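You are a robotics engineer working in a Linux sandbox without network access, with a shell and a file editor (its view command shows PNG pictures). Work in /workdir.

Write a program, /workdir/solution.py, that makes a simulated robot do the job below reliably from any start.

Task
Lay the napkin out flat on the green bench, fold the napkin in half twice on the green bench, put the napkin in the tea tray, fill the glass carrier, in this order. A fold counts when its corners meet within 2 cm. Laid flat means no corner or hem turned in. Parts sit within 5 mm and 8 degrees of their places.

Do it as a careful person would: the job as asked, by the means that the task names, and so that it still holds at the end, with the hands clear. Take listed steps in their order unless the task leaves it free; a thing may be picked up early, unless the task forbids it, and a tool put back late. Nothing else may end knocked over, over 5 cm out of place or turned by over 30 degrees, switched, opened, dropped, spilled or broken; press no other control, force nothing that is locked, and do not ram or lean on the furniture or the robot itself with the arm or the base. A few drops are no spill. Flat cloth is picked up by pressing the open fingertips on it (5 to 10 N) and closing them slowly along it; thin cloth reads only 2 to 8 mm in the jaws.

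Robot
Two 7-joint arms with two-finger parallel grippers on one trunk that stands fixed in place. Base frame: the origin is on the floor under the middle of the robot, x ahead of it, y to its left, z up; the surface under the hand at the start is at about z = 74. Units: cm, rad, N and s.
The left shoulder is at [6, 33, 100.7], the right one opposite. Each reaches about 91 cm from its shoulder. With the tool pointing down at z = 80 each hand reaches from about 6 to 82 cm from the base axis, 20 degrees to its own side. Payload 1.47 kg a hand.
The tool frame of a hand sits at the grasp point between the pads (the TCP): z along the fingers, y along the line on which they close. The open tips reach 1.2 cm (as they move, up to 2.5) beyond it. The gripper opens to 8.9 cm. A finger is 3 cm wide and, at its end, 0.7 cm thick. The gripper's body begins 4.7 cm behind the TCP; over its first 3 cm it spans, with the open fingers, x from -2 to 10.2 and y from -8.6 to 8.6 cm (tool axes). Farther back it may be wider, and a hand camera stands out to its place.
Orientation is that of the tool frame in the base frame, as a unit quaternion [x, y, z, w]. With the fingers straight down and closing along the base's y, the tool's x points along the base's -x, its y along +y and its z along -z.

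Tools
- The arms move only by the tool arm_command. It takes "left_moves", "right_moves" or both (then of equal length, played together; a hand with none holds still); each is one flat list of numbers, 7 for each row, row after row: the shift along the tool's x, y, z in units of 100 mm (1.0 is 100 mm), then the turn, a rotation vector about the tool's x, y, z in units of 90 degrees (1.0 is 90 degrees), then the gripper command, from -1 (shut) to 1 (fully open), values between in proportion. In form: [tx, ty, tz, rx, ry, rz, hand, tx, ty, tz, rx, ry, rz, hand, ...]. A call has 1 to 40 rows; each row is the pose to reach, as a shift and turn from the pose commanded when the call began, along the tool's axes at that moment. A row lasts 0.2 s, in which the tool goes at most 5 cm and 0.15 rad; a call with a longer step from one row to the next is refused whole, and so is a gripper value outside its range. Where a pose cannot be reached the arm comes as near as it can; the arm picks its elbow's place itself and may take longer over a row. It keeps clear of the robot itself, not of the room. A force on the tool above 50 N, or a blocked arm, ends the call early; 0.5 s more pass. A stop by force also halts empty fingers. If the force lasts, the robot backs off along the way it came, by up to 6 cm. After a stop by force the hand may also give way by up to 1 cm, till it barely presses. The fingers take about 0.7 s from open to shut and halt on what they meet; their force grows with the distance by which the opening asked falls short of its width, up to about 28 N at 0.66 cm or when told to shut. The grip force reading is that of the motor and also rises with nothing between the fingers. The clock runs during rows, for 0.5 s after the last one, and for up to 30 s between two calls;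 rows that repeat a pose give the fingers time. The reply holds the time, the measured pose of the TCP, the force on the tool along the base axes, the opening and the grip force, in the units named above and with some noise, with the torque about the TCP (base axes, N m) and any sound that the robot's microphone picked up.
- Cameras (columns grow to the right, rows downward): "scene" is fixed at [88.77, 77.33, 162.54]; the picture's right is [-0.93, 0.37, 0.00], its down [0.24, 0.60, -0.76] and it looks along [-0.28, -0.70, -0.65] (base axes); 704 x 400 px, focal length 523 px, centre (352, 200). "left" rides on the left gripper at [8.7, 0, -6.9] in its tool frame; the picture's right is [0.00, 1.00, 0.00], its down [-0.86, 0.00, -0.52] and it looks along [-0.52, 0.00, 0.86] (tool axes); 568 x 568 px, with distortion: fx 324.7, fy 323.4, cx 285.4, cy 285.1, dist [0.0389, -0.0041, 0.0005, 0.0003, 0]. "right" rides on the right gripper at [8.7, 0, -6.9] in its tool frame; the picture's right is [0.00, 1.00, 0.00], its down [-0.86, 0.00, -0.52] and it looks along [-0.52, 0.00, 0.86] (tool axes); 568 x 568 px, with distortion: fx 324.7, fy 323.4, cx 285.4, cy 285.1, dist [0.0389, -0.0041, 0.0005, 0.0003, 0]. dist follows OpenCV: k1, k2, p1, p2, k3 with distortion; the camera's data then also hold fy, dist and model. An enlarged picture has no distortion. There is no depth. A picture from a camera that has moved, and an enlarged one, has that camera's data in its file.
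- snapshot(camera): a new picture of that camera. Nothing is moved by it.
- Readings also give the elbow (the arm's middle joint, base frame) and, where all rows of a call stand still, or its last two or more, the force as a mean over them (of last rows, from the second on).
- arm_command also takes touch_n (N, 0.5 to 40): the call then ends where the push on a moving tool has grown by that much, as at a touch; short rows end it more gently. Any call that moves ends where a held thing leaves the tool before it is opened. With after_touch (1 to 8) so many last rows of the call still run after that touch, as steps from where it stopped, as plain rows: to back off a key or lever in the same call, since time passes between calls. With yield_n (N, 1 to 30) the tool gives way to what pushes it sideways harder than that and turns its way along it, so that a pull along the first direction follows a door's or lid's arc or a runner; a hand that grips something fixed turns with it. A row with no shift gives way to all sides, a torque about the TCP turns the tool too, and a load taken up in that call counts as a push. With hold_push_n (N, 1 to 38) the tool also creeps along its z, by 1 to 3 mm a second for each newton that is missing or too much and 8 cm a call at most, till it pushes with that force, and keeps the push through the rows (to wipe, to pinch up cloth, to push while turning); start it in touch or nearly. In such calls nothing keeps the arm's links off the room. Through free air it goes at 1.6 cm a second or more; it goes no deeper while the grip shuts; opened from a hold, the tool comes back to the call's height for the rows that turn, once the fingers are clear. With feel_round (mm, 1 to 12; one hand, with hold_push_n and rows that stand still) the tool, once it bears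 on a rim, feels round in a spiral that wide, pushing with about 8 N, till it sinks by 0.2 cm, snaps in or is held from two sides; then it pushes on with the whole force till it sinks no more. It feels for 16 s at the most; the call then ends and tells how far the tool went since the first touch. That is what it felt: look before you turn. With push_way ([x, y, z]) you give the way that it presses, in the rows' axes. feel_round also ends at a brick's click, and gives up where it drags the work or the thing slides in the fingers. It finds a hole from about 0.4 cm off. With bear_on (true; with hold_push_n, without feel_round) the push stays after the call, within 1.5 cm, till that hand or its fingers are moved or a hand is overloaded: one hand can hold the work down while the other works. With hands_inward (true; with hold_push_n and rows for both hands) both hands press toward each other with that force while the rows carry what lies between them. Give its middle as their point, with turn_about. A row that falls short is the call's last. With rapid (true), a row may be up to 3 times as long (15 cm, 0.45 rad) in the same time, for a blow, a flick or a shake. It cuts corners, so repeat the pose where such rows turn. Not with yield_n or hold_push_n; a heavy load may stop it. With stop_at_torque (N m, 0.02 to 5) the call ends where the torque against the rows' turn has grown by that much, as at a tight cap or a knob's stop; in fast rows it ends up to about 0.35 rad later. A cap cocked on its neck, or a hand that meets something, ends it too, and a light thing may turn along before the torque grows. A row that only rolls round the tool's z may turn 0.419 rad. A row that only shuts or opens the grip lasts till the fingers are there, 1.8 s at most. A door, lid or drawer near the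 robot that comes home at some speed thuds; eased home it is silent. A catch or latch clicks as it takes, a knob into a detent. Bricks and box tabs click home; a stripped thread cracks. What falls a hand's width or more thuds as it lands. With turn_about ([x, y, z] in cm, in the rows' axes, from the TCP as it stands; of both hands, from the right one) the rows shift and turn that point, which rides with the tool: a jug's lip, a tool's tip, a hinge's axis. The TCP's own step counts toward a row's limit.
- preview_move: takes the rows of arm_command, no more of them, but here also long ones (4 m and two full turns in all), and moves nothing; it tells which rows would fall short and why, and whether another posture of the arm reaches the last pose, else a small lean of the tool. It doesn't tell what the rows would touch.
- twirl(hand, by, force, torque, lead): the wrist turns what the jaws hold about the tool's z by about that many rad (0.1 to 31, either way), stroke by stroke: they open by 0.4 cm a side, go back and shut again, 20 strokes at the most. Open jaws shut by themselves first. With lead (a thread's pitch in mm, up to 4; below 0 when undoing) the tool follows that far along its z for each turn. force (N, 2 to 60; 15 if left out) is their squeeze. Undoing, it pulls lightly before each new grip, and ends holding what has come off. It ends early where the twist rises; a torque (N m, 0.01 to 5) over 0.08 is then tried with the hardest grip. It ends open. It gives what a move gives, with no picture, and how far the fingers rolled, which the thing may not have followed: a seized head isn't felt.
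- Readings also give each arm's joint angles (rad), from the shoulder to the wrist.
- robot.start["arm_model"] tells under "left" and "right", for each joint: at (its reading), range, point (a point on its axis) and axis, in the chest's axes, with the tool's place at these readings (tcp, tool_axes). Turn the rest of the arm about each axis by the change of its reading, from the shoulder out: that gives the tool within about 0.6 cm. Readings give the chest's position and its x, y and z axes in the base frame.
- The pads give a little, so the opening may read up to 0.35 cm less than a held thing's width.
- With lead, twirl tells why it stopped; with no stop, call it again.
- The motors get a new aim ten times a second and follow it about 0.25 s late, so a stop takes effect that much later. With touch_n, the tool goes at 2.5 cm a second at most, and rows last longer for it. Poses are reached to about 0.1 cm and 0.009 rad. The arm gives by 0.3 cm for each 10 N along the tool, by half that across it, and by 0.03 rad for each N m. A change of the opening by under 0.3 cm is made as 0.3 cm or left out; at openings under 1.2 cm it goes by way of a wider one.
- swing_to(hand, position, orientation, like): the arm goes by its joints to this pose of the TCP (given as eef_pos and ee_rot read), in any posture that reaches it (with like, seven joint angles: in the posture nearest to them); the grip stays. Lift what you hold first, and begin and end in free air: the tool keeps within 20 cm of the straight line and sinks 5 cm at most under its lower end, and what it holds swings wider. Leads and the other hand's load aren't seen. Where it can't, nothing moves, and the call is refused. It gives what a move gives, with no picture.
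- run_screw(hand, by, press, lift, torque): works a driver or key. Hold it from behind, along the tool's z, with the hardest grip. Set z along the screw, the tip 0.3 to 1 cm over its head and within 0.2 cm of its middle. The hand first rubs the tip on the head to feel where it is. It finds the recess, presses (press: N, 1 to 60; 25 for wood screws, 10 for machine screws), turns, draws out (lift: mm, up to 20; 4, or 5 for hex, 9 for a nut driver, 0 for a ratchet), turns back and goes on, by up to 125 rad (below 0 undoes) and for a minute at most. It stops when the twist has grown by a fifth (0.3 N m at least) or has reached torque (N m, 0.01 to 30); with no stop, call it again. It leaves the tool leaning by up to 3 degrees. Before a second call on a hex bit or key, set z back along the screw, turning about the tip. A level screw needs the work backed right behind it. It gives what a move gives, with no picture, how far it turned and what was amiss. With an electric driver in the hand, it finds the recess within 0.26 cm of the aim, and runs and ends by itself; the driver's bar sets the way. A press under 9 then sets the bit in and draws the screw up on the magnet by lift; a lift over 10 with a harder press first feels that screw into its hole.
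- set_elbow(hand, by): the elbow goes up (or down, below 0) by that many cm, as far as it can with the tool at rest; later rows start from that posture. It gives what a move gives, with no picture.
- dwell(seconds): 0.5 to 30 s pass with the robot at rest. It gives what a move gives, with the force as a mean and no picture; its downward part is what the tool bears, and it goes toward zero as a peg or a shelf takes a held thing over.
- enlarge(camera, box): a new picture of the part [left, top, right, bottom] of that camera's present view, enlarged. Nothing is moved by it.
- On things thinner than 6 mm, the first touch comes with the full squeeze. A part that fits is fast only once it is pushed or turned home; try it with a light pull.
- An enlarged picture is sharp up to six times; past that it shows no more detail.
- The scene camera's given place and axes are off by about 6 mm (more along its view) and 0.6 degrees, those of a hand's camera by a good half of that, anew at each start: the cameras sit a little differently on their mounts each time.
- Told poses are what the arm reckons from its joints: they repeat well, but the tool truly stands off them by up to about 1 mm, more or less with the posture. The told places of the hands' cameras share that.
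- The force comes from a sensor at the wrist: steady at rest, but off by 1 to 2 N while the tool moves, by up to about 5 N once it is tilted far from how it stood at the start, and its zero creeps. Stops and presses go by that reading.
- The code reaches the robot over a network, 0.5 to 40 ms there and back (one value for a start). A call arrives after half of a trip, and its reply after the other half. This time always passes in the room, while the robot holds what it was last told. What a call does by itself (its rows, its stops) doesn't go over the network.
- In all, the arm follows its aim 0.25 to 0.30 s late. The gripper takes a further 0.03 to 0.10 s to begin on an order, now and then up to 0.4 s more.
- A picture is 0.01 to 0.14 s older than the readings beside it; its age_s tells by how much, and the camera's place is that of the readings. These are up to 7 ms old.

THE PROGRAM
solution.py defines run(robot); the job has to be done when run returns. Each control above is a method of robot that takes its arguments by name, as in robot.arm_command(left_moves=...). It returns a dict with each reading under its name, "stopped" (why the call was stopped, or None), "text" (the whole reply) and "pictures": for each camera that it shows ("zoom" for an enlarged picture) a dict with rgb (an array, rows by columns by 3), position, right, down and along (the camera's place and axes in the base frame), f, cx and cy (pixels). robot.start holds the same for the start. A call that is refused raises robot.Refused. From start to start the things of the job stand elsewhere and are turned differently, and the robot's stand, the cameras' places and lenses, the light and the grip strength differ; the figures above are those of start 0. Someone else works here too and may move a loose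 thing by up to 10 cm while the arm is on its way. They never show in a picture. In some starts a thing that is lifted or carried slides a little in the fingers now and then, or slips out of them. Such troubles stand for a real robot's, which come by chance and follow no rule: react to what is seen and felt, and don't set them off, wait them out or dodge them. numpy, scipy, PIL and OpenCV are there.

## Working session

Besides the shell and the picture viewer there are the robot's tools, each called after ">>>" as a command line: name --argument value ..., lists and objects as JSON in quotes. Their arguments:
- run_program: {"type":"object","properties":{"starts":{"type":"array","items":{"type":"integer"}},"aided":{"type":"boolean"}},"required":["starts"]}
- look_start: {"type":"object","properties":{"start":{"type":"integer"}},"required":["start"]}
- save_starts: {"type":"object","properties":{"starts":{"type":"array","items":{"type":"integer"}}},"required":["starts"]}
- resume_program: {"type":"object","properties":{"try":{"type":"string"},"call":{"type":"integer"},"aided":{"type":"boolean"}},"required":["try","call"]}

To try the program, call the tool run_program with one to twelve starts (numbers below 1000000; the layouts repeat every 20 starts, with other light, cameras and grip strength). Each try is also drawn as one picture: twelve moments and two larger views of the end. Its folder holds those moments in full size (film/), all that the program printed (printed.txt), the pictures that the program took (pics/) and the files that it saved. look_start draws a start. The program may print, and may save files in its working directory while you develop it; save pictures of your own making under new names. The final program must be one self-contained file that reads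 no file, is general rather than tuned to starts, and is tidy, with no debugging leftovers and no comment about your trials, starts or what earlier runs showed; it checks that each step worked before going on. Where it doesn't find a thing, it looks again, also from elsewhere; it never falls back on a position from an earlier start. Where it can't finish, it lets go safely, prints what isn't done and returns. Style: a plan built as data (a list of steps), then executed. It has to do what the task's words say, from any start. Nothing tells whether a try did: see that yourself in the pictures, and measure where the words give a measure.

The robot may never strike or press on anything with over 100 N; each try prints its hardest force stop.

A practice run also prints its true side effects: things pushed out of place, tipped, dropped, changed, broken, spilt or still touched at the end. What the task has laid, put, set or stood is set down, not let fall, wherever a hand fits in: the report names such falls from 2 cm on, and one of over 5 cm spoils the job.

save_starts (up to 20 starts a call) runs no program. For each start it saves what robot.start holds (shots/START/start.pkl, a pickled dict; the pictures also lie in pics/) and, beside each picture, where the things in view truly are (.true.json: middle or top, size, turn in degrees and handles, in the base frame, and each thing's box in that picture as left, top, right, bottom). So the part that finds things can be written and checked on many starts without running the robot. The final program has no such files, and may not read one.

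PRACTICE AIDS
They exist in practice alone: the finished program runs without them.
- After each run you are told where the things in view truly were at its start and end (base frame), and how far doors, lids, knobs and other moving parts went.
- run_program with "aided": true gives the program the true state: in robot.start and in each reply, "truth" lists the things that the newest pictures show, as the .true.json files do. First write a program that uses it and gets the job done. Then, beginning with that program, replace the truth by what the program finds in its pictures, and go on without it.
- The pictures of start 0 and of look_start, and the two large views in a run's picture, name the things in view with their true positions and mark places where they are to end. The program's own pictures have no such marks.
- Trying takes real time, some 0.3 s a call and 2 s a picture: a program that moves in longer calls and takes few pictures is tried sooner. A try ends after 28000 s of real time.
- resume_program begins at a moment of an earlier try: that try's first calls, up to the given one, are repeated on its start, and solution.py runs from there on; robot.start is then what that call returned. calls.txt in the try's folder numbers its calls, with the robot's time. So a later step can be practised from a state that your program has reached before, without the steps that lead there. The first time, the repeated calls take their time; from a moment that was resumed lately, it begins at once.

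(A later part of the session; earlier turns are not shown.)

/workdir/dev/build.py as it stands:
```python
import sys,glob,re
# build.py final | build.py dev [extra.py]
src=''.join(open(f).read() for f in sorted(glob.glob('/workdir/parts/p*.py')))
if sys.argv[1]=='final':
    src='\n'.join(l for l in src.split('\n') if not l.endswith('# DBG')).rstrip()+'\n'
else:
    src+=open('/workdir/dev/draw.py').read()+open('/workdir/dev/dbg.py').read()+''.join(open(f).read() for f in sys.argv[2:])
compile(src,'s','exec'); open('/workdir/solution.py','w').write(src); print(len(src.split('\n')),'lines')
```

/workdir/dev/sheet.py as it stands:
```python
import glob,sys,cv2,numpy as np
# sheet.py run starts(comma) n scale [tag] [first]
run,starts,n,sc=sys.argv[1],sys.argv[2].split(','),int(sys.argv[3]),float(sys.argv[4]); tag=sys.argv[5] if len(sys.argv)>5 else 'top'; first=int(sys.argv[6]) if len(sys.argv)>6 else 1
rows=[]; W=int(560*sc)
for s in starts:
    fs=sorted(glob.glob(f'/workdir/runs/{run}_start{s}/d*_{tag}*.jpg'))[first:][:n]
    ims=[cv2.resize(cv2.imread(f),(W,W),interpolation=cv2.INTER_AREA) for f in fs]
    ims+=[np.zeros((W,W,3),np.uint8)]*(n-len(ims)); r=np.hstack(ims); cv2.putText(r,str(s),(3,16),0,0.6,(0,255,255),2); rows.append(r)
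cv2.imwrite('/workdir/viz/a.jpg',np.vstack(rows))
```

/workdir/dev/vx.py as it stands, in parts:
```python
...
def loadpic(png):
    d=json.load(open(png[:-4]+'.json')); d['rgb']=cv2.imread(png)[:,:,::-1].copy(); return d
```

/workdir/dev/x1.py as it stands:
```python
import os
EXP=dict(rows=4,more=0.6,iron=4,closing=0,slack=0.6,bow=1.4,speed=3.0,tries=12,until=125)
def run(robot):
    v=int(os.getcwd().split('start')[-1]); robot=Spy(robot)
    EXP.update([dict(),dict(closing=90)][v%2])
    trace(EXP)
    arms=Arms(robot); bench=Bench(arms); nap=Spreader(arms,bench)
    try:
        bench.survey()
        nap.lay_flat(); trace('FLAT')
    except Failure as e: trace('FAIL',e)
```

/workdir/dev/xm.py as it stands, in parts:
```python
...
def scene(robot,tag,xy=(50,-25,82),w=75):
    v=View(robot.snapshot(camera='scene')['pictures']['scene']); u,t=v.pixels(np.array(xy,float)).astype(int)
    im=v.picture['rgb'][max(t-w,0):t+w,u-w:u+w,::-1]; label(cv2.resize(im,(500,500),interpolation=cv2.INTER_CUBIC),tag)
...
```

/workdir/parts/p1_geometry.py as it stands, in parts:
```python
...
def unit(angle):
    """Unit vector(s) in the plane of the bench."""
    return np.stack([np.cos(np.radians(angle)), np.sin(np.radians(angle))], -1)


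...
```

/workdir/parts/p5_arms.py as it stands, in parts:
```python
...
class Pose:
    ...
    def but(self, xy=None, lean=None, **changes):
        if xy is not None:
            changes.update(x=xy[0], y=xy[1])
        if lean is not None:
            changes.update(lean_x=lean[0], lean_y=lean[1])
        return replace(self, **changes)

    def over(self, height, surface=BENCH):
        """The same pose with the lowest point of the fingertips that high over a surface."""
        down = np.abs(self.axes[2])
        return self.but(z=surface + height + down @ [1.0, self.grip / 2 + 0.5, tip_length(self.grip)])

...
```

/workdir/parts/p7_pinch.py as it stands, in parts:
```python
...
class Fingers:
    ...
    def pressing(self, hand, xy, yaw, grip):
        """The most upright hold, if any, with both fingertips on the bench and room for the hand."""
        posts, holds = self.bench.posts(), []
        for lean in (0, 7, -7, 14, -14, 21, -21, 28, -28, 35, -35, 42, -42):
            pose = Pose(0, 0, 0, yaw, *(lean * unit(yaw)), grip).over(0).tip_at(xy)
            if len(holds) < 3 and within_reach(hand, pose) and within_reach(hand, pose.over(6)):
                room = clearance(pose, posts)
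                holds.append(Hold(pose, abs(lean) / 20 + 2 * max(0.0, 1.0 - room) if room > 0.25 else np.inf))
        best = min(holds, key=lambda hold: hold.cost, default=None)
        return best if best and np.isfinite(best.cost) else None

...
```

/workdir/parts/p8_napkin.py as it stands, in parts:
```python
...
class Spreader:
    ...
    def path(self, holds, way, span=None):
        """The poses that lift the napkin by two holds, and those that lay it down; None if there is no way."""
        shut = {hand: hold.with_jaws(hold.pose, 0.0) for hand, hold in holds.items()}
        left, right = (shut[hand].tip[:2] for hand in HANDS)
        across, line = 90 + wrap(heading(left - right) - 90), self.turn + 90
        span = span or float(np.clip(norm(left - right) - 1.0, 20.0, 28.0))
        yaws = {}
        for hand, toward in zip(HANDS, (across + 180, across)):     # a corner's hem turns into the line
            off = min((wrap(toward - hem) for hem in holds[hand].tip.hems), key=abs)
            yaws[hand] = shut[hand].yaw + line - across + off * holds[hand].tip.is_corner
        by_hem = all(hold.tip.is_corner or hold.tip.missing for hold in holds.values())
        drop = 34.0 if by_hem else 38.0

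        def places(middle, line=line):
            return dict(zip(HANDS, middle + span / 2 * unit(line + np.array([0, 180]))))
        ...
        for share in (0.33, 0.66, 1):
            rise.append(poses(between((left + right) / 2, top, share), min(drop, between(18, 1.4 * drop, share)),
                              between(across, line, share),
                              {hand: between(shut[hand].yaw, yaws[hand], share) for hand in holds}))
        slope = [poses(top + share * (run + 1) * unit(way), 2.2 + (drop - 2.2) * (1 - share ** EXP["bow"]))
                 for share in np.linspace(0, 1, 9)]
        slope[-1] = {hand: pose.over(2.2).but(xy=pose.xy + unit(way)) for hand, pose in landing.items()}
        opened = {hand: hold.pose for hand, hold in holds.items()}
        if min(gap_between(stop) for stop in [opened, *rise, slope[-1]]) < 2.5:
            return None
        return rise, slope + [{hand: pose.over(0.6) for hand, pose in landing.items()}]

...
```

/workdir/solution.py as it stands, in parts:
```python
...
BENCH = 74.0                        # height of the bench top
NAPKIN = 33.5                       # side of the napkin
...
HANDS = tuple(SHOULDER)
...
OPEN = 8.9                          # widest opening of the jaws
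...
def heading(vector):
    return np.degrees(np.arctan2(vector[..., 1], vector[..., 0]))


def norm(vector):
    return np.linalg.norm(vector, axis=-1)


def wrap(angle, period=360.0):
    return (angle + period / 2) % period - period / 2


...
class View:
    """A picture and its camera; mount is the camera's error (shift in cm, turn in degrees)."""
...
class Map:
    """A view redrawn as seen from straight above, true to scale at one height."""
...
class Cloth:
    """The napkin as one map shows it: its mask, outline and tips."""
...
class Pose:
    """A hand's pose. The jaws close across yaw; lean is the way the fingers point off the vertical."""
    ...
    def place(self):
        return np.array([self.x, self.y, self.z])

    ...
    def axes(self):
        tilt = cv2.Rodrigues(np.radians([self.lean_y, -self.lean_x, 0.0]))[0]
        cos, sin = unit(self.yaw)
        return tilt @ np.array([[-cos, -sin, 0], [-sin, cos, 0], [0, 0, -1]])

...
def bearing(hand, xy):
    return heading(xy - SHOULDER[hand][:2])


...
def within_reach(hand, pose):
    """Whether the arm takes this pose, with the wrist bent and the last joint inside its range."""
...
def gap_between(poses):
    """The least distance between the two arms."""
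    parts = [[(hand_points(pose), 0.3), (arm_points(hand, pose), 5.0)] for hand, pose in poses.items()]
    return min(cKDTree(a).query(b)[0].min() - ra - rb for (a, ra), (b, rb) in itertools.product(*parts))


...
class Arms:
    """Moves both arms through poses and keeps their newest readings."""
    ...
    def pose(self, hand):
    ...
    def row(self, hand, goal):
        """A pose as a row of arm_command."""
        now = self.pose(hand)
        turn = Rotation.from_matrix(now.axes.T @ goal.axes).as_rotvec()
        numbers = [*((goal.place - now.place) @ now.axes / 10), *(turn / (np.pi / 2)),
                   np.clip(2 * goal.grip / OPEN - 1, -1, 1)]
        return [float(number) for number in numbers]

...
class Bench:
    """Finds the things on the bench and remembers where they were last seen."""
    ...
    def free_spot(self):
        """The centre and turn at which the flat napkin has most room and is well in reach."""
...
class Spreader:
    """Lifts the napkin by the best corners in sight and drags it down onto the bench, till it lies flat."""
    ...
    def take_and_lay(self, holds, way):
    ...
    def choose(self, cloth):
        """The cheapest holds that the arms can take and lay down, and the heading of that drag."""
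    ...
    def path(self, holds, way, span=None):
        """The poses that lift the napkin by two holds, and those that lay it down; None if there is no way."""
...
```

```bash
cd /workdir && cat > dev/mock.py <<'E'
exec(open('/workdir/solution.py').read())
import pickle,sys,json,glob,copy
sys.path.insert(0,'/workdir/dev'); from vx import loadpic
os.chdir('/workdir/viz')
QUIET=[False]
_tr=trace
def trace(*a):
    if not QUIET[0]: print(*a)
def save(im,tag): pass
def trace_move(arms,goal):
    for h,p in goal.items():
        if not within_reach(h,p): print('      (out of model reach)',h,p.numbers)
    g=gap_between({h:arms.pose(h) for h in HANDS})
    if g<2: print('      (gap)',g,[arms.pose(h).numbers for h in HANDS])
class Mock:
    class Refused(Exception): pass
    def __init__(s,n=4):
        s.start=pickle.load(open(f'/workdir/shots/{n}/start.pkl','rb')); s.r={k:v for k,v in s.start.items() if k!='pictures'}; s.r['text']=''; s.r['stopped']=None; s.pic=None; s.t=0; s.thick=0.2
    def set(s,h,place,axes):
        s.r=copy.deepcopy(s.r); s.r[h+'_eef_pos']=list(place); s.r[h+'_ee_rot']=list(Rotation.from_matrix(axes).as_quat())
        lean=axes[:2,2]/np.sinc(np.arccos(np.clip(-axes[2,2],-1,1))/np.pi)*180/np.pi
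        yaw=-heading((Pose(0,0,0,0,*lean).axes.T@axes)[:2,0]); sg=1 if h=='left' else -1
        s.r[h+'_joint angles']=[0,0,0,2,0,1,sg*np.radians(wrap(yaw-bearing(h,np.array(place[:2]))-180))]
    def arm_command(s,**kw):
        for h in HANDS:
            if h+'_moves' in kw:
                rows=np.reshape(kw[h+'_moves'],(-1,7)); row=rows[3 if 'touch_n' in kw and len(rows)>3 else -1]; ax=Rotation.from_quat(s.r[h+'_ee_rot']).as_matrix()
                d=np.diff(np.vstack([np.zeros(7),rows]),axis=0); lim=3 if kw.get('rapid') else 1
                if norm(d[:,:3]).max()>0.5*lim or norm(d[:,3:6]).max()*np.pi/2>0.15*lim: print('      (too long a row)',norm(d[:,:3]).max(),norm(d[:,3:6]).max()*np.pi/2)
                s.set(h,np.array(s.r[h+'_eef_pos'])+10*ax@row[:3],ax@Rotation.from_rotvec(row[3:6]*np.pi/2).as_matrix())
                s.r[h+'_gripper_width']=max((row[6]+1)/2*OPEN,s.thick); n=len(rows)
        s.t+=0.2*n+0.5; s.r['time_s']=s.t
        return s.r
    def swing_to(s,hand,position,orientation,like): s.set(hand,position,Rotation.from_quat(orientation).as_matrix()); return s.r
    def dwell(s,seconds): return s.r
    def snapshot(s,camera): return {'pictures':{camera:s.pic}}
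def setup(n):
    r=Mock(n); arms=Arms(r); b=Bench(arms); T=json.load(open(glob.glob(f'/workdir/shots/{n}/pics/*scene.true.json')[0]))['things']
    for t in T:
        if t['name']=='tea tray' and 'centre' in t: b.tray=np.array([*t['centre'][:2],wrap(t['yaw'],90)])
        if t['name']=='glass carrier': b.carrier=np.array([*t['centre'][:2],wrap(t['yaw'],90)])
        if t['name']=='chai glass': b.glasses.append(np.array(t['centre'][:2]))
        if t['name']=='napkin': b.napkin=np.array(t['centre'][:2]); b.front=b.napkin[0]-21.7
    return r,arms,b
E
cat > dev/t3.py <<'E'
exec(open('/workdir/dev/mock.py').read())
for run,n in (('013',4),('013',6),('017',8),('013',11)):
  for f in sorted(glob.glob(f'/workdir/runs/{run}_start{n}/pics/*right.png'))[4:]:
    p=loadpic(f)
    if p['position'][2]<115: continue
    r,arms,b=setup(n); r.pic=p; s=Spreader(arms,b); s.centre,s.turn=b.free_spot()
    c=Cloth(Map(View(p),s.centre,28,BENCH+.2)); t=_time.time()
    if not c.found: continue
    print('==',run,n,f[-14:],s.centre,s.turn,'area %.2f'%(c.area/NAPKIN**2)); ch=s.choose(c); t1=_time.time()-t
    QUIET[0]=True
    if ch: s.take_and_lay(*ch)
    QUIET[0]=False; print('   %.1f s  %.1f s sim %.0f'%(t1,_time.time()-t,r.t),list(s.held))
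E
python3 dev/t3.py 2>&1 | cut -c1-260 | sed 's/np.float64//g; s/array//g' | head -90
```

```text
== 013 4 /019_right.png [ 48.75 -24.85] 0.0 area 0.18
holds 30.462277577869585 None {'right': (([ 37.2 , -30.55]), (0.94), 1, ([65.,  0.,  0.]), 155)}
   0.1 s  0.2 s sim 17 ['right']
== 013 4 /033_right.png [ 48.75 -24.85] 0.0 area 0.49
holds 23.26306987646379 180.0 {'left': (([ 66.65, -15.77]), 0.0, 0, ([ 93.,   1., -28.]), 3), 'right': (([ 32.32, -19.22]), (0.88), 1, ([119.,  -0.,   0.]), 209)}
   0.4 s  0.8 s sim 23 []
== 013 4 /055_right.png [ 48.75 -24.85] 0.0 area 0.85
holds 8.701458767574353 180.0 {'left': (([ 63.96, -15.22]), (0.97), 0, ([ 75.,  -5., -20.]), 345), 'right': (([32.89, -6.98]), (0.66), 1, ([78.,  1.,  7.]), 168)}
   0.4 s  0.8 s sim 23 []
== 013 4 /073_right.png [ 48.75 -24.85] 0.0 area 0.98
holds 1.3252493374851468 0.0 {'left': (([63.3 , -4.87]), (0.96), 2, ([7., 0., 0.]), 97), 'right': (([ 66.17, -37.94]), (0.93), 1, ([190.,  -0.,  -0.]), 280)}
      (out of model reach) left [ 62.37 -10.55  76.45   6.96   0.     0.     0.  ]
      (out of model reach) left [ 62.37 -10.55  78.95   6.96   0.     0.     0.  ]
   0.1 s  0.3 s sim 22 []
== 013 4 /087_right.png [ 48.75 -24.85] 0.0 area 0.97
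holds 1.9417727711864488 0.0 {'left': (([64.05, -4.87]), (0.96), 2, ([8., 7., 1.]), 98), 'right': (([ 66.71, -37.9 ]), (0.92), 0, ([181.,  -0.,  -0.]), 271)}
   0.1 s  0.3 s sim 22 []
== 013 4 /104_right.png [ 48.75 -24.85] 0.0 area 0.98
holds 2.23394280275958 0.0 {'left': (([66.92, -9.43]), (0.97), 2, ([-2., 14., -1.]), 88), 'right': (([ 64.39, -42.92]), (0.9), 0, ([174.,  -0.,   0.]), 264)}
      (out of model reach) left [ 64.56 -14.86  76.62  -2.06  13.99  -0.5    0.  ]
      (out of model reach) left [ 64.56 -14.86  79.12  -2.06  13.99  -0.5    0.  ]
   0.2 s  0.4 s sim 22 []
== 013 6 /019_right.png [ 50.05 -29.55] 0.0 area 0.18
holds 30.451358715364137 None {'right': (([ 42.01, -35.65]), (0.94), 1, ([65.,  0.,  0.]), 155)}
   0.1 s  0.1 s sim 16 ['right']
== 013 6 /034_right.png [ 50.05 -29.55] 0.0 area 0.39
holds 25.051747034273166 180.0 {'left': (([ 33.39, -24.93]), (0.8), 0, ([135.,  -0.,   0.]), 225), 'right': (([ 60.05, -42.04]), (0.34), 0, ([72.,  0.,  0.]), 342)}
   2.3 s  2.6 s sim 22 []
== 013 6 /054_right.png [ 50.05 -29.55] 0.0 area 0.77
holds 13.626099934499146 0.0 {'left': (([ 63.22, -20.09]), (0.97), 0, ([-6., 28., -3.]), 84), 'right': (([ 57.7, -43.7]), 0.0, 0, ([170.,  -0.,   0.]), 260)}
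      (gap) -0.3036170040578716 [([ 60.19, -23.06,  82.09,  -5.51,  27.87,  -2.69,   8.89]), ([ 56.68, -40.22,  81.9 , 170.27,  -0.  ,   0.  ,   8.89])]
      (out of model reach) left [ 59.89 -25.26  76.64  -5.51  27.87  -2.69   0.  ]
      (gap) 0.08263554898103809 [([ 59.89, -25.26,  76.64,  -5.51,  27.87,  -2.69,   4.5 ]), ([ 57.07, -38.02,  76.45, 170.27,  -0.  ,   0.  ,   4.5 ])]
      (out of model reach) left [ 59.89 -25.26  79.14  -5.51  27.87  -2.69   0.  ]
      (gap) 1.7269327653957667 [([ 59.89, -25.26,  79.14,  -5.51,  27.87,  -2.69,   0.  ]), ([ 57.07, -38.02,  78.95, 170.27,  -0.  ,   0.  ,   0.  ])]
      (out of model reach) left [ 64.04 -16.85  77.34  -0.    21.    -0.     0.  ]
      (out of model reach) left [ 64.04 -16.85  76.84  -0.    21.    -0.     0.  ]
   1.0 s  1.2 s sim 22 []
== 013 6 /075_right.png [ 50.05 -29.55] 0.0 area 0.40
holds 42.71707484632843 None {'right': (([ 45.27, -45.71]), (0.36), 1, ([50.,  0.,  0.]), 320)}
   0.1 s  0.1 s sim 16 ['right']
== 013 6 /079_right.png [ 50.05 -29.55] 0.0 area 0.40
holds 42.69854422242952 None {'right': (([ 44.6 , -45.75]), (0.4), 1, ([50.,  0.,  0.]), 320)}
   0.1 s  0.2 s sim 16 ['right']
== 013 6 /081_right.png [ 50.05 -29.55] 0.0 area 0.40
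holds 21.760036933372728 0.0 {'left': (([ 40.97, -19.06]), (0.78), 0, ([-9.,  0., -0.]), 81), 'right': (([ 45.57, -45.91]), (0.41), 1, ([50.,  0.,  0.]), 320)}
      (out of model reach) left [ 63.24 -16.85  77.32   0.    14.     0.     0.  ]
      (out of model reach) left [ 63.24 -16.85  76.82   0.    14.     0.     0.  ]
      (out of model reach) left [ 64.74 -14.3   76.82   0.    14.     0.     5.1 ]
      (out of model reach) left [ 64.74 -14.3   81.47   0.    14.     0.     5.1 ]
   0.2 s  0.4 s sim 21 []
== 013 6 /083_right.png [ 50.05 -29.55] 0.0 area 0.39
holds 42.85501780402029 None {'right': (([ 45.63, -45.84]), (0.38), 1, ([51.,  0.,  0.]), 321)}
   1.1 s  1.2 s sim 16 ['right']
== 017 8 /021_right.png [ 48.75 -19.45] 0.0 area 0.18
holds 30.822183109778884 None {'right': (([ 32.01, -25.02]), (0.91), 1, ([65.,  0.,  0.]), 155)}
   0.1 s  0.2 s sim 17 ['right']
== 017 8 /038_right.png [ 48.75 -19.45] 0.0 area 0.35
holds 22.252676014497723 180.0 {'left': (([ 57.41, -16.96]), (0.86), 1, ([72.,  0.,  0.]), 342), 'right': (([ 27.39, -21.83]), (0.53), 1, ([51.,  0.,  0.]), 141)}
   0.6 s  1.1 s sim 23 []
== 017 8 /055_right.png [ 48.75 -19.45] 0.0 area 0.81
holds 11.830083123365394 180.0 {'left': (([60.65, -7.3 ]), (0.93), 0, ([178.,  -0.,   0.]), 88), 'right': (([30.27, -6.71]), (0.53), 1, ([197.,  -0.,  -0.]), 107)}
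      (out of model reach) left [ 31.04  -7.94  76.75 280.36  -1.26   6.89   5.1 ]
      (out of model reach) left [ 31.04  -7.94  81.4  280.36  -1.26   6.89   5.1 ]
   1.7 s  2.1 s sim 25 []
== 017 8 /076_right.png [ 48.75 -19.45] 0.0 area 0.87
holds 2.3893163440112506 0.0 {'left': (([61.43, -1.94]), (0.88), 2, ([-5.,  0., -0.]), 85), 'right': (([ 60.89, -35.95]), (0.93), 1, ([183.,  -0.,  -0.]), 273)}
   0.1 s  0.3 s sim 22 []
== 017 8 /092_right.png [ 48.75 -19.45] 0.0 area 0.98
holds 3.4949045315185736 180.0 {'left': (([31.96, -2.39]), (0.91), 2, ([83.,  0.,  0.]), 173), 'right': (([ 31.53, -36.36]), (0.93), 0, ([182.,  -0.,  -0.]), 272)}
   0.2 s  0.5 s sim 23 []
== 017 8 /108_right.png [ 48.75 -19.45] 0.0 area 0.94
holds 8.964610143889416 0.0 {'left': (([60.78, -4.18]), 0.0, 0, ([10.,  0.,  0.]), 100), 'right': (([ 63.68, -36.35]), (0.91), 0, ([168.,  -0.,   0.]), 258)}
   0.2 s  0.4 s sim 21 []
== 013 11 /018_right.png [ 50.05 -16.95] 0.0 area 0.18
holds 30.542708937344628 None {'right': (([ 42.74, -25.25]), (0.94), 1, ([244.,  -0.,  -0.]), 154)}
   0.1 s  0.2 s sim 17 ['right']
== 013 11 /032_right.png [ 50.05 -16.95] 0.0 area 0.48
holds 20.76355872797922 180.0 {'left': (([ 35.05, -11.1 ]), 0.0, 0, ([103.,  -0.,   0.]), 193), 'right': (([ 62.26, -28.82]), (0.92), 1, ([238.,  -0.,  -0.]), 328)}
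   0.6 s  0.8 s sim 23 []
== 013 11 /053_right.png [ 50.05 -16.95] 0.0 area 0.78
holds 9.901447869310179 180.0 {'left': (([32.13, -0.69]), 0.0, 0, ([77.,  0.,  0.]), 167), 'right': (([ 33.71, -33.09]), (0.87), 1, ([180.,  -0.,  -0.]), 270)}
   0.9 s  1.1 s sim 22 []
== 013 11 /059_right.png [ 50.05 -16.95] 0.0 area 0.78
holds 10.49848001453373 180.0 {'left': (([32.2 , -0.61]), 0.0, 0, ([76.,  0.,  0.]), 166), 'right': (([ 33.76, -33.04]), (0.82), 1, ([180.,  -0.,  -0.]), 270)}
   0.9 s  1.1 s sim 23 []
== 013 11 /066_right.png [ 50.05 -16.95] 0.0 area 0.78
holds 10.156235147797673 180.0 {'left': (([32.1, -0.6]), 0.0, 0, ([76.,  0.,  0.]), 166), 'right': (([ 33.73, -33.01]), (0.84), 1, ([180.,  -0.,  -0.]), 270)}
   0.9 s  1.1 s sim 23 []
== 013 11 /072_right.png [ 50.05 -16.95] 0.0 area 0.78
```

```bash
cd /workdir && python3 - <<'E'
p='/workdir/parts/p7_pinch.py'; s=open(p).read()
s=s.replace('''            if len(holds) < 3 and within_reach(hand, pose) and within_reach(hand, pose.over(6)):
''','''            ends = [pose.but(xy=pose.xy + side * grip / 2 * unit(yaw + 90)) for side in (1, -1)]
            if len(holds) < 3 and all(within_reach(hand, end) for end in ends + [pose.over(6)]):
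''')
open(p,'w').write(s)
p='/workdir/parts/p8_napkin.py'; s=open(p).read()
s=s.replace("[opened, *rise, slope[-1]]","[opened, shut, *rise, slope[-1]]")
s=s.replace('''        span = span or float(np.clip(norm(left - right) - 1.0, 20.0, 28.0))
''','''        if norm(left - right) < 19.5:
            return None
        span = span or float(np.clip(norm(left - right) - 1.0, 20.0, 28.0))
''')
open(p,'w').write(s)
E
python3 dev/build.py dev dev/x1.py; python3 dev/t3.py 2>&1 | cut -c1-200 | sed 's/np.float64//g; s/array//g' | grep -c "(out\|(gap\|(too"
```

```text
1246 lines
0
```

>>> run_program --starts '[0,1,2,3,4,5,6,7,8,9,10,11]' --aided true

```text
start 0: the program ran to its end; ended at 127 s after 75 calls; force stops 0; side effects: none; picture: runs/019_start0/film.png
truly, at the start (base frame, cm): napkin middle [52.0, -20.0, 76.1], its own corners [[53.4, -18.5, 74.1], [42.5, -25.2, 74.6], [46.4, -17.5, 75.2], [53.2, -22.6, 78.9]], 17% lying open; green bench top [69.8, -19.8, 74.0], turned -90.0 degrees; tea tray top [52.7, -52.9, 74.4], turned -117.0 degrees; glass carrier middle [59.7, 10.3, 80.7], turned -94.0 degrees; chai glass middle [37.0, 4.2, 78.0], turned -87.0 degrees; chai glass middle [38.1, 15.0, 78.0], turned -108.0 degrees; chai glass middle [46.2, 1.4, 78.0], turned -57.0 degrees; chai glass middle [46.2, 10.1, 78.0], turned -86.0 degrees; tea tray middle [52.7, -52.9, 75.1], turned -117.0 degrees
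truly, at the end (base frame, cm): napkin middle [51.6, -19.8, 74.2], its own corners [[37.4, -39.0, 74.1], [68.8, -34.9, 74.5], [66.5, -1.9, 74.1], [42.1, -7.1, 74.1]], 92% lying open; green bench top [69.8, -19.8, 74.0], turned -90.0 degrees; tea tray top [52.7, -52.9, 74.4], turned -117.0 degrees; glass carrier middle [59.7, 10.3, 80.7], turned -94.0 degrees; chai glass middle [37.0, 4.2, 78.0], turned -87.0 degrees; chai glass middle [38.1, 15.0, 78.0], turned -108.0 degrees; chai glass middle [46.2, 1.4, 78.0], turned -57.0 degrees; chai glass middle [46.2, 10.1, 78.0], turned -86.0 degrees

start 1: the program ran to its end; ended at 128 s after 76 calls; force stops 0; side effects: none; picture: runs/019_start1/film.png
truly, at the start (base frame, cm): napkin middle [52.0, -15.0, 76.1], its own corners [[53.4, -13.5, 74.1], [42.5, -20.2, 74.6], [46.4, -12.5, 75.2], [53.2, -17.6, 78.9]], 17% lying open; green bench top [69.8, -14.8, 74.0], turned -90.0 degrees; tea tray top [53.5, -45.5, 74.4], turned -85.0 degrees; glass carrier middle [61.2, 14.4, 80.7], turned -88.0 degrees; chai glass middle [36.7, 6.4, 78.0], turned -109.0 degrees; chai glass middle [37.9, 19.6, 78.0], turned -96.0 degrees; chai glass middle [45.9, 8.9, 78.0], turned -102.0 degrees; chai glass middle [48.3, 19.3, 78.0], turned -81.0 degrees; tea tray middle [53.5, -45.5, 75.1], turned -85.0 degrees
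truly, at the end (base frame, cm): napkin middle [57.0, -16.0, 74.4], its own corners [[45.9, -32.4, 76.6], [69.1, -26.8, 74.3], [64.7, 3.2, 74.1], [39.3, -4.4, 74.9]], 70% lying open; green bench top [69.8, -14.8, 74.0], turned -90.0 degrees; tea tray top [53.5, -45.5, 74.4], turned -85.0 degrees; glass carrier middle [61.2, 14.4, 80.7], turned -88.0 degrees; chai glass middle [36.7, 6.4, 78.0], turned -109.0 degrees; chai glass middle [37.9, 19.6, 78.0], turned -96.0 degrees; chai glass middle [45.9, 8.9, 78.0], turned -102.0 degrees; chai glass middle [48.3, 19.3, 78.0], turned -81.0 degrees; tea tray middle [53.5, -45.5, 75.1], turned -85.0 degrees

start 2: the program ran to its end; ended at 149 s after 88 calls; force stops 0; side effects: none; picture: runs/019_start2/film.png
truly, at the start (base frame, cm): napkin middle [47.0, -15.0, 76.1], its own corners [[48.4, -13.5, 74.1], [37.5, -20.2, 74.6], [41.4, -12.5, 75.2], [48.2, -17.6, 78.9]], 17% lying open; green bench top [64.8, -14.8, 74.0], turned -90.0 degrees; tea tray top [45.1, -46.6, 74.4], turned -67.0 degrees; glass carrier middle [56.8, 14.6, 80.7], turned -85.0 degrees; chai glass middle [32.3, 6.2, 78.0], turned -96.0 degrees; chai glass middle [34.0, 17.1, 78.0], turned -95.0 degrees; chai glass middle [43.5, 7.2, 78.0], turned -101.0 degrees; chai glass middle [43.8, 18.7, 78.0], turned -74.0 degrees; tea tray middle [45.1, -46.6, 75.1], turned -67.0 degrees
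truly, at the end (base frame, cm): napkin middle [48.4, -15.5, 74.4], its own corners [[32.8, -0.7, 74.1], [36.2, -33.1, 74.1], [66.3, -30.1, 74.1], [56.1, -1.8, 74.1]], 86% lying open; green bench top [64.8, -14.8, 74.0], turned -90.0 degrees; tea tray top [45.1, -46.6, 74.4], turned -67.0 degrees; glass carrier middle [56.8, 14.6, 80.7], turned -85.0 degrees; chai glass middle [32.3, 6.2, 78.0], turned -96.0 degrees; chai glass middle [34.0, 17.1, 78.0], turned -95.0 degrees; chai glass middle [43.5, 7.2, 78.0], turned -101.0 degrees; chai glass middle [43.8, 18.7, 78.0], turned -74.0 degrees

start 3: the program ran to its end; ended at 135 s after 77 calls; force stops 0; side effects: none; picture: runs/019_start3/film.png
truly, at the start (base frame, cm): napkin middle [42.0, -20.0, 76.1], its own corners [[43.4, -18.5, 74.1], [32.5, -25.2, 74.6], [36.4, -17.5, 75.2], [43.2, -22.6, 78.9]], 17% lying open; green bench top [59.8, -19.8, 74.0], turned -90.0 degrees; tea tray top [42.1, -53.7, 74.4], turned -85.0 degrees; glass carrier middle [51.9, 7.2, 80.7], turned -85.0 degrees; chai glass middle [28.6, 3.1, 78.0], turned -90.0 degrees; chai glass middle [27.9, 12.5, 78.0], turned -59.0 degrees; chai glass middle [36.8, 4.6, 78.0], turned -101.0 degrees; chai glass middle [39.4, 14.5, 78.0], turned -96.0 degrees; tea tray middle [42.1, -53.7, 75.1], turned -85.0 degrees
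truly, at the end (base frame, cm): napkin middle [45.8, -17.5, 74.3], its own corners [[32.4, -38.1, 74.1], [64.5, -30.0, 74.2], [58.0, 1.4, 76.1], [37.7, -5.8, 74.1]], 88% lying open; green bench top [59.8, -19.8, 74.0], turned -90.0 degrees; tea tray top [42.1, -53.7, 74.4], turned -85.0 degrees; glass carrier middle [47.3, 4.4, 80.7], turned -83.0 degrees; chai glass middle [28.6, 3.1, 78.0], turned -90.0 degrees; chai glass middle [27.9, 12.5, 78.0], turned -59.0 degrees; chai glass middle [36.8, 4.6, 78.0], turned -101.0 degrees; chai glass middle [39.4, 14.5, 78.0], turned -96.0 degrees

start 4: the program ran to its end; ended at 149 s after 89 calls; force stops 0; side effects: none; picture: runs/019_start4/film.png
truly, at the start (base frame, cm): napkin middle [47.0, -25.0, 76.1], its own corners [[48.4, -23.6, 74.1], [37.5, -30.2, 74.6], [41.4, -22.6, 75.2], [48.2, -27.6, 78.9]], 17% lying open; green bench top [64.8, -24.8, 74.0], turned -90.0 degrees; tea tray top [48.7, -57.6, 74.4], turned -96.0 degrees; glass carrier middle [56.2, 4.8, 80.7], turned -124.0 degrees; chai glass middle [30.8, -2.6, 78.0], turned -102.0 degrees; chai glass middle [33.7, 9.2, 78.0], turned -56.0 degrees; chai glass middle [40.4, 0.6, 78.0], turned -94.0 degrees; chai glass middle [42.4, 9.8, 78.0], turned -95.0 degrees; tea tray middle [48.7, -57.6, 75.1], turned -96.0 degrees
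truly, at the end (base frame, cm): napkin middle [53.9, -25.8, 74.4], its own corners [[38.4, -43.5, 74.7], [67.2, -40.8, 74.2], [65.5, -8.0, 74.3], [37.5, -11.2, 74.1]], 82% lying open; green bench top [64.8, -24.8, 74.0], turned -90.0 degrees; tea tray top [48.7, -57.6, 74.4], turned -96.0 degrees; glass carrier middle [56.2, 4.8, 80.7], turned -124.0 degrees; chai glass middle [30.8, -2.6, 78.0], turned -102.0 degrees; chai glass middle [33.7, 9.2, 78.0], turned -56.0 degrees; chai glass middle [40.4, 0.6, 78.0], turned -94.0 degrees; chai glass middle [42.4, 9.8, 78.0], turned -95.0 degrees

start 5: the program ran to its end; ended at 148 s after 82 calls; force stops 0; side effects: none; picture: runs/019_start5/film.png
truly, at the start (base frame, cm): napkin middle [47.0, -15.0, 76.1], its own corners [[48.4, -13.5, 74.1], [37.5, -20.2, 74.6], [41.4, -12.5, 75.2], [48.2, -17.6, 78.9]], 17% lying open; green bench top [64.8, -14.8, 74.0], turned -90.0 degrees; tea tray top [47.3, -49.9, 74.4], turned -89.0 degrees; glass carrier middle [54.3, 12.6, 80.7], turned -93.0 degrees; chai glass middle [34.7, 9.8, 78.0], turned -86.0 degrees; chai glass middle [34.6, 17.8, 78.0], turned -95.0 degrees; chai glass middle [42.7, 9.9, 78.0], turned -94.0 degrees; chai glass middle [42.1, 19.0, 78.0], turned -93.0 degrees
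truly, at the end (base frame, cm): napkin middle [56.7, -18.9, 74.6], its own corners [[67.8, -2.9, 74.1], [64.0, -34.4, 74.1], [55.9, -24.3, 74.1], [46.0, -10.5, 74.1]], 55% lying open; green bench top [64.8, -14.8, 74.0], turned -90.0 degrees; tea tray top [47.3, -49.9, 74.4], turned -89.0 degrees; glass carrier middle [54.3, 12.6, 80.7], turned -93.0 degrees; chai glass middle [34.7, 9.8, 78.0], turned -86.0 degrees; chai glass middle [34.6, 17.8, 78.0], turned -95.0 degrees; chai glass middle [42.7, 9.9, 78.0], turned -94.0 degrees; chai glass middle [42.1, 19.0, 78.0], turned -93.0 degrees

start 6: the program ran to its end; ended at 132 s after 76 calls; force stops 0; side effects: none; picture: runs/019_start6/film.png
truly, at the start (base frame, cm): napkin middle [52.0, -30.0, 76.1], its own corners [[53.4, -28.5, 74.1], [42.5, -35.2, 74.6], [46.4, -27.5, 75.2], [53.2, -32.6, 78.9]], 17% lying open; green bench top [69.8, -29.8, 74.0], turned -90.0 degrees; tea tray top [49.8, -63.3, 74.4], turned -68.0 degrees; glass carrier middle [60.7, -3.4, 80.7], turned -80.0 degrees; chai glass middle [38.9, -6.8, 78.0], turned -82.0 degrees; chai glass middle [37.1, 1.6, 78.0], turned -79.0 degrees; chai glass middle [47.6, -5.1, 78.0], turned -92.0 degrees; chai glass middle [47.8, 4.2, 78.0], turned -98.0 degrees; tea tray middle [49.8, -63.3, 75.1], turned -68.0 degrees
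truly, at the end (base frame, cm): napkin middle [45.7, -31.5, 74.3], its own corners [[36.0, -15.2, 74.1], [34.8, -46.3, 75.9], [60.8, -46.7, 75.3], [59.6, -16.1, 74.1]], 84% lying open; green bench top [69.8, -29.8, 74.0], turned -90.0 degrees; tea tray top [49.8, -63.3, 74.4], turned -68.0 degrees; glass carrier middle [60.7, -3.4, 80.7], turned -80.0 degrees; chai glass middle [38.9, -6.8, 78.0], turned -82.0 degrees; chai glass middle [37.1, 1.6, 78.0], turned -79.0 degrees; chai glass middle [47.6, -5.1, 78.0], turned -92.0 degrees; chai glass middle [47.8, 4.2, 78.0], turned -98.0 degrees

start 7: the program ran to its end; ended at 136 s after 76 calls; force stops 0; side effects: none; picture: runs/019_start7/film.png
truly, at the start (base frame, cm): napkin middle [42.0, -30.0, 76.1], its own corners [[43.4, -28.6, 74.1], [32.5, -35.2, 74.6], [36.4, -27.6, 75.2], [43.2, -32.6, 78.9]], 17% lying open; green bench top [59.8, -29.8, 74.0], turned -90.0 degrees; tea tray top [42.1, -59.7, 74.4], turned -106.0 degrees; glass carrier middle [49.5, 2.2, 80.7], turned -99.0 degrees; chai glass middle [27.9, -7.4, 78.0], turned -107.0 degrees; chai glass middle [27.3, 3.4, 78.0], turned -85.0 degrees; chai glass middle [36.2, -7.3, 78.0], turned -96.0 degrees; chai glass middle [35.8, 3.0, 78.0], turned -87.0 degrees; tea tray middle [42.1, -59.7, 75.1], turned -106.0 degrees
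truly, at the end (base frame, cm): napkin middle [38.3, -32.0, 74.8], its own corners [[54.1, -30.7, 74.6], [29.8, -48.2, 74.5], [50.5, -35.2, 74.4], [38.6, -18.4, 74.1]], 42% lying open; green bench top [59.8, -29.8, 74.0], turned -90.0 degrees; tea tray top [37.9, -58.2, 74.4], turned -97.0 degrees; glass carrier middle [49.5, 2.2, 80.7], turned -99.0 degrees; chai glass middle [27.9, -7.4, 78.0], turned -107.0 degrees; chai glass middle [27.3, 3.4, 78.0], turned -85.0 degrees; chai glass middle [36.2, -7.3, 78.0], turned -96.0 degrees; chai glass middle [35.8, 3.0, 78.0], turned -87.0 degrees

start 8: the program ran to its end; ended at 129 s after 73 calls; force stops 0; side effects: none; picture: runs/019_start8/film.png
truly, at the start (base frame, cm): napkin middle [42.0, -20.0, 76.1], its own corners [[43.4, -18.6, 74.1], [32.5, -25.2, 74.6], [36.4, -17.6, 75.2], [43.2, -22.6, 78.9]], 17% lying open; green bench top [59.8, -19.8, 74.0], turned -90.0 degrees; tea tray top [40.8, -49.7, 74.4], turned -88.0 degrees; glass carrier middle [51.5, 6.3, 80.7], turned -108.0 degrees; chai glass middle [26.7, 2.4, 78.0], turned -63.0 degrees; chai glass middle [26.6, 14.1, 78.0], turned -68.0 degrees; chai glass middle [36.2, 1.6, 78.0], turned -100.0 degrees; chai glass middle [38.0, 13.0, 78.0], turned -68.0 degrees; tea tray middle [40.8, -49.7, 75.1], turned -88.0 degrees
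truly, at the end (base frame, cm): napkin middle [52.3, -20.1, 74.7], its own corners [[46.7, -36.9, 75.2], [63.9, -36.4, 74.6], [64.6, -3.3, 74.1], [39.9, -6.2, 74.4]], 64% lying open; green bench top [59.8, -19.8, 74.0], turned -90.0 degrees; tea tray top [40.8, -49.7, 74.4], turned -88.0 degrees; glass carrier middle [51.5, 6.3, 80.7], turned -108.0 degrees; chai glass middle [26.7, 2.4, 78.0], turned -63.0 degrees; chai glass middle [26.6, 14.1, 78.0], turned -68.0 degrees; chai glass middle [36.2, 1.6, 78.0], turned -100.0 degrees; chai glass middle [38.0, 13.0, 78.0], turned -68.0 degrees

start 9: the program ran to its end; ended at 127 s after 73 calls; force stops 0; side effects: none; picture: runs/019_start9/film.png
truly, at the start (base frame, cm): napkin middle [42.0, -25.0, 76.1], its own corners [[43.4, -23.5, 74.1], [32.5, -30.2, 74.6], [36.4, -22.5, 75.2], [43.2, -27.6, 78.9]], 17% lying open; green bench top [59.8, -24.8, 74.0], turned -90.0 degrees; tea tray top [42.1, -54.4, 74.4], turned -89.0 degrees; glass carrier middle [51.4, 2.5, 80.7], turned -54.0 degrees; chai glass middle [25.8, -1.6, 78.0], turned -100.0 degrees; chai glass middle [29.4, 10.1, 78.0], turned -112.0 degrees; chai glass middle [36.7, 0.2, 78.0], turned -89.0 degrees; chai glass middle [37.6, 7.6, 78.0], turned -95.0 degrees; tea tray middle [42.1, -54.4, 75.1], turned -89.0 degrees
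truly, at the end (base frame, cm): napkin middle [48.3, -22.5, 74.2], its own corners [[35.6, -39.7, 74.1], [63.7, -39.4, 74.1], [65.0, -5.9, 74.3], [31.7, -7.1, 74.1]], 95% lying open; green bench top [59.8, -24.8, 74.0], turned -90.0 degrees; tea tray top [42.1, -54.4, 74.4], turned -89.0 degrees; glass carrier middle [51.4, 2.5, 80.7], turned -54.0 degrees; chai glass middle [25.8, -1.6, 78.0], turned -100.0 degrees; chai glass middle [29.4, 10.1, 78.0], turned -112.0 degrees; chai glass middle [36.7, 0.2, 78.0], turned -89.0 degrees; chai glass middle [37.6, 7.6, 78.0], turned -95.0 degrees; tea tray middle [42.1, -54.4, 75.1], turned -89.0 degrees

start 10: the program ran to its end; ended at 133 s after 75 calls; force stops 0; side effects: none; picture: runs/019_start10/film.png
truly, at the start (base frame, cm): napkin middle [47.0, -15.0, 76.1], its own corners [[48.4, -13.5, 74.1], [37.5, -20.2, 74.6], [41.4, -12.5, 75.2], [48.2, -17.6, 78.9]], 17% lying open; green bench top [64.8, -14.8, 74.0], turned -90.0 degrees; tea tray top [50.5, -46.9, 74.4], turned -77.0 degrees; glass carrier middle [57.4, 11.7, 80.7], turned -63.0 degrees; chai glass middle [32.4, 8.5, 78.0], turned -103.0 degrees; chai glass middle [32.0, 17.7, 78.0], turned -55.0 degrees; chai glass middle [41.9, 7.4, 78.0], turned -113.0 degrees; chai glass middle [43.4, 19.7, 78.0], turned -91.0 degrees; tea tray middle [50.5, -46.9, 75.1], turned -77.0 degrees
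truly, at the end (base frame, cm): napkin middle [51.3, -10.3, 74.8], its own corners [[51.5, -29.0, 74.1], [48.0, -23.9, 75.1], [48.0, 6.3, 74.4], [54.2, 0.4, 74.1]], 46% lying open; green bench top [64.8, -14.8, 74.0], turned -90.0 degrees; tea tray top [50.5, -46.9, 74.4], turned -77.0 degrees; glass carrier middle [57.4, 11.7, 80.7], turned -63.0 degrees; chai glass middle [32.4, 8.5, 78.0], turned -103.0 degrees; chai glass middle [32.0, 17.7, 78.0], turned -55.0 degrees; chai glass middle [41.9, 7.4, 78.0], turned -113.0 degrees; chai glass middle [43.4, 19.7, 78.0], turned -91.0 degrees

start 11: the program ran to its end; ended at 127 s after 72 calls; force stops 0; side effects: none; picture: runs/019_start11/film.png
truly, at the start (base frame, cm): napkin middle [52.0, -20.0, 76.1], its own corners [[53.4, -18.5, 74.1], [42.5, -25.2, 74.6], [46.4, -17.5, 75.2], [53.2, -22.6, 78.9]], 17% lying open; green bench top [69.8, -19.8, 74.0], turned -90.0 degrees; tea tray top [52.5, -49.2, 74.4], turned -72.0 degrees; glass carrier middle [61.0, 7.8, 80.7], turned -94.0 degrees; chai glass middle [36.4, 4.3, 78.0], turned -89.0 degrees; chai glass middle [39.2, 13.4, 78.0], turned -114.0 degrees; chai glass middle [48.0, 4.0, 78.0], turned -78.0 degrees; chai glass middle [49.0, 12.0, 78.0], turned -85.0 degrees; tea tray middle [52.5, -49.2, 75.1], turned -72.0 degrees
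truly, at the end (base frame, cm): napkin middle [54.5, -17.1, 74.6], its own corners [[39.9, -34.8, 74.1], [60.9, -31.0, 74.1], [68.3, -1.5, 74.1], [38.5, -2.8, 74.1]], 76% lying open; green bench top [69.8, -19.8, 74.0], turned -90.0 degrees; glass carrier middle [61.0, 7.8, 80.7], turned -94.0 degrees; chai glass middle [36.4, 4.3, 78.0], turned -89.0 degrees; chai glass middle [39.2, 13.4, 78.0], turned -114.0 degrees; chai glass middle [48.0, 4.0, 78.0], turned -78.0 degrees; chai glass middle [49.0, 12.0, 78.0], turned -85.0 degrees
```

```bash
cd /workdir; python3 dev/sheet.py 019 0,1,2,3,4,5 6 0.45 top 1; cp viz/a.jpg viz/b.jpg; python3 dev/sheet.py 019 6,7,8,9,10,11 6 0.45 top 1; cat > dev/short.py <<'E'
import sys,re
run=sys.argv[1]
for s in sys.argv[2].split(','):
    out=[]
    for l in open(f'/workdir/runs/{run}_start{s}/log.txt'):
        t=l.split()[0]
        if ' seen area' in l: out.append('['+(l.split(']] ')[-1].split()[0] if ']]' in l else '?')+']')
        elif ' holds ' in l: out.append('h%.0f/%s'%(float(l.split()[2]),l.split()[3][:3])+''.join(x[0] for x in re.findall(r'(left|right):',l)))
        elif 'lifted' in l: out.append(l.split('lifted ')[1].strip().replace(' ',''))
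        elif 'taut' in l: out.append('t%.0f'%float(l.split()[2]))
        elif '!!' in l and 'changed by as much' not in l: out.append('!!('+l.split('!!')[1].strip()[:70]+')')
        elif 'FLAT' in l or 'FAIL' in l or 'refused' in l: out.append(l.strip()[:60])
    print(s+':',' '.join(out))
E
python3 dev/short.py 019 0,1,2,3,4,5,6,7,8,9,10,11
```

```text
0: [0.17] h31/Nonr [0.2] [0.41] h23/180lr [0.29] t25 [0.49] [0.49] h6/0.0lr [0.96,0.23] t23 [0.79] h2/0.0lr [0.2,0.2] t25 [0.92] 127 FAIL the napkin did not come to lie flat
1: [0.17] h30/Nonr [0.25] [0.46] h21/186lr [0.21] t27 [0.68] [0.68] h5/6.0lr [0.25,0.84] t31 [0.76] h5/6.0lr [0.25,0.25] t31 [0.7] 128 FAIL the napkin did not come to lie flat
2: [0.17] h30/Nonr [0.2] [0.34] h6/186lr [1.0] t27 [0.72] h21/186lr [0.27,0.36] t21 [0.65] h22/6.0lr [0.77,0.24] t22 [0.69] h5/186lr [0.27,0.2] t26 [0.86] 149 FAIL the napkin did not come to lie flat
3: [0.17] h30/Nonr [0.23] [0.49] h23/180lr [0.27] t24 [0.55] h8/0.0lr [0.2,0.31] t26 [0.77] h3/180lr [0.97,0.23] t33 [0.88] [0.88] 135 FAIL the napkin did not come to lie flat
4: [0.17] h30/Nonr [0.23] [0.44] h23/180lr [0.37] t27 [0.43] [0.43] h18/0.0lr [0.23,0.23] t23 [0.79] h6/0.0lr [0.21,0.23] t23 [0.79] h5/0.0lr [0.21,0.23] t24 [0.82] 149 FAIL the napkin did not come to lie flat
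5: [0.17] h30/Nonr [0.23] [0.39] h22/180lr [0.21] t37 [0.46] h43/Nonr [0.27] [0.35] h26/180lr [0.36] t28 [0.53] h19/0.0lr [0.23,0.32] t27 [0.55] 148 FAIL the napkin did not come to lie flat
6: [0.17] h30/Nonr [0.25] [0.39] h25/180lr [0.29] t26 [0.35] [0.35] h21/0.0lr [1.04,0.25] t30 [0.51] [0.51] h22/180lr [0.14,0.25] t27 [0.84] 132 FAIL the napkin did not come to lie flat
7: [0.17] h31/Nonr [0.2] [0.33] h25/180lr [0.27] t35 [0.42] [0.42] h22/0.0lr [0.27,1.05] t23 [0.39] h26/180lr [0.31,0.31] t28 [0.42] [0.42] 136 FAIL the napkin did not come to lie flat
8: [0.17] h31/Nonr [0.24] [0.37] h23/180lr [0.27] t27 [0.44] h20/0.0lr [0.2,0.24] t23 [0.65] h19/0.0lr [0.2,0.24] t25 [0.64] 129 FAIL the napkin did not come to lie flat
9: [0.17] h30/Nonr [0.24] [0.45] h23/180lr [0.24] t26 [0.52] h7/0.0lr [0.24,0.24] t26 [0.81] h3/180lr [0.2,0.2] t30 [0.95] 127 FAIL the napkin did not come to lie flat
10: [0.17] h30/Nonr [0.25] [0.42] h23/182lr [0.28] t32 [0.47] h5/2.0lr [0.2,0.25] t24 [0.83] h2/2.0lr [0.25,0.25] t24 [0.46] 133 FAIL the napkin did not come to lie flat
11: [0.17] h30/Nonr [0.26] [0.37] h21/180lr [0.96] t37 [0.6] h8/0.0lr [0.26,0.26] t23 [0.68] h9/0.0lr [0.26,0.35] t23 [0.76] 127 FAIL the napkin did not come to lie flat
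```

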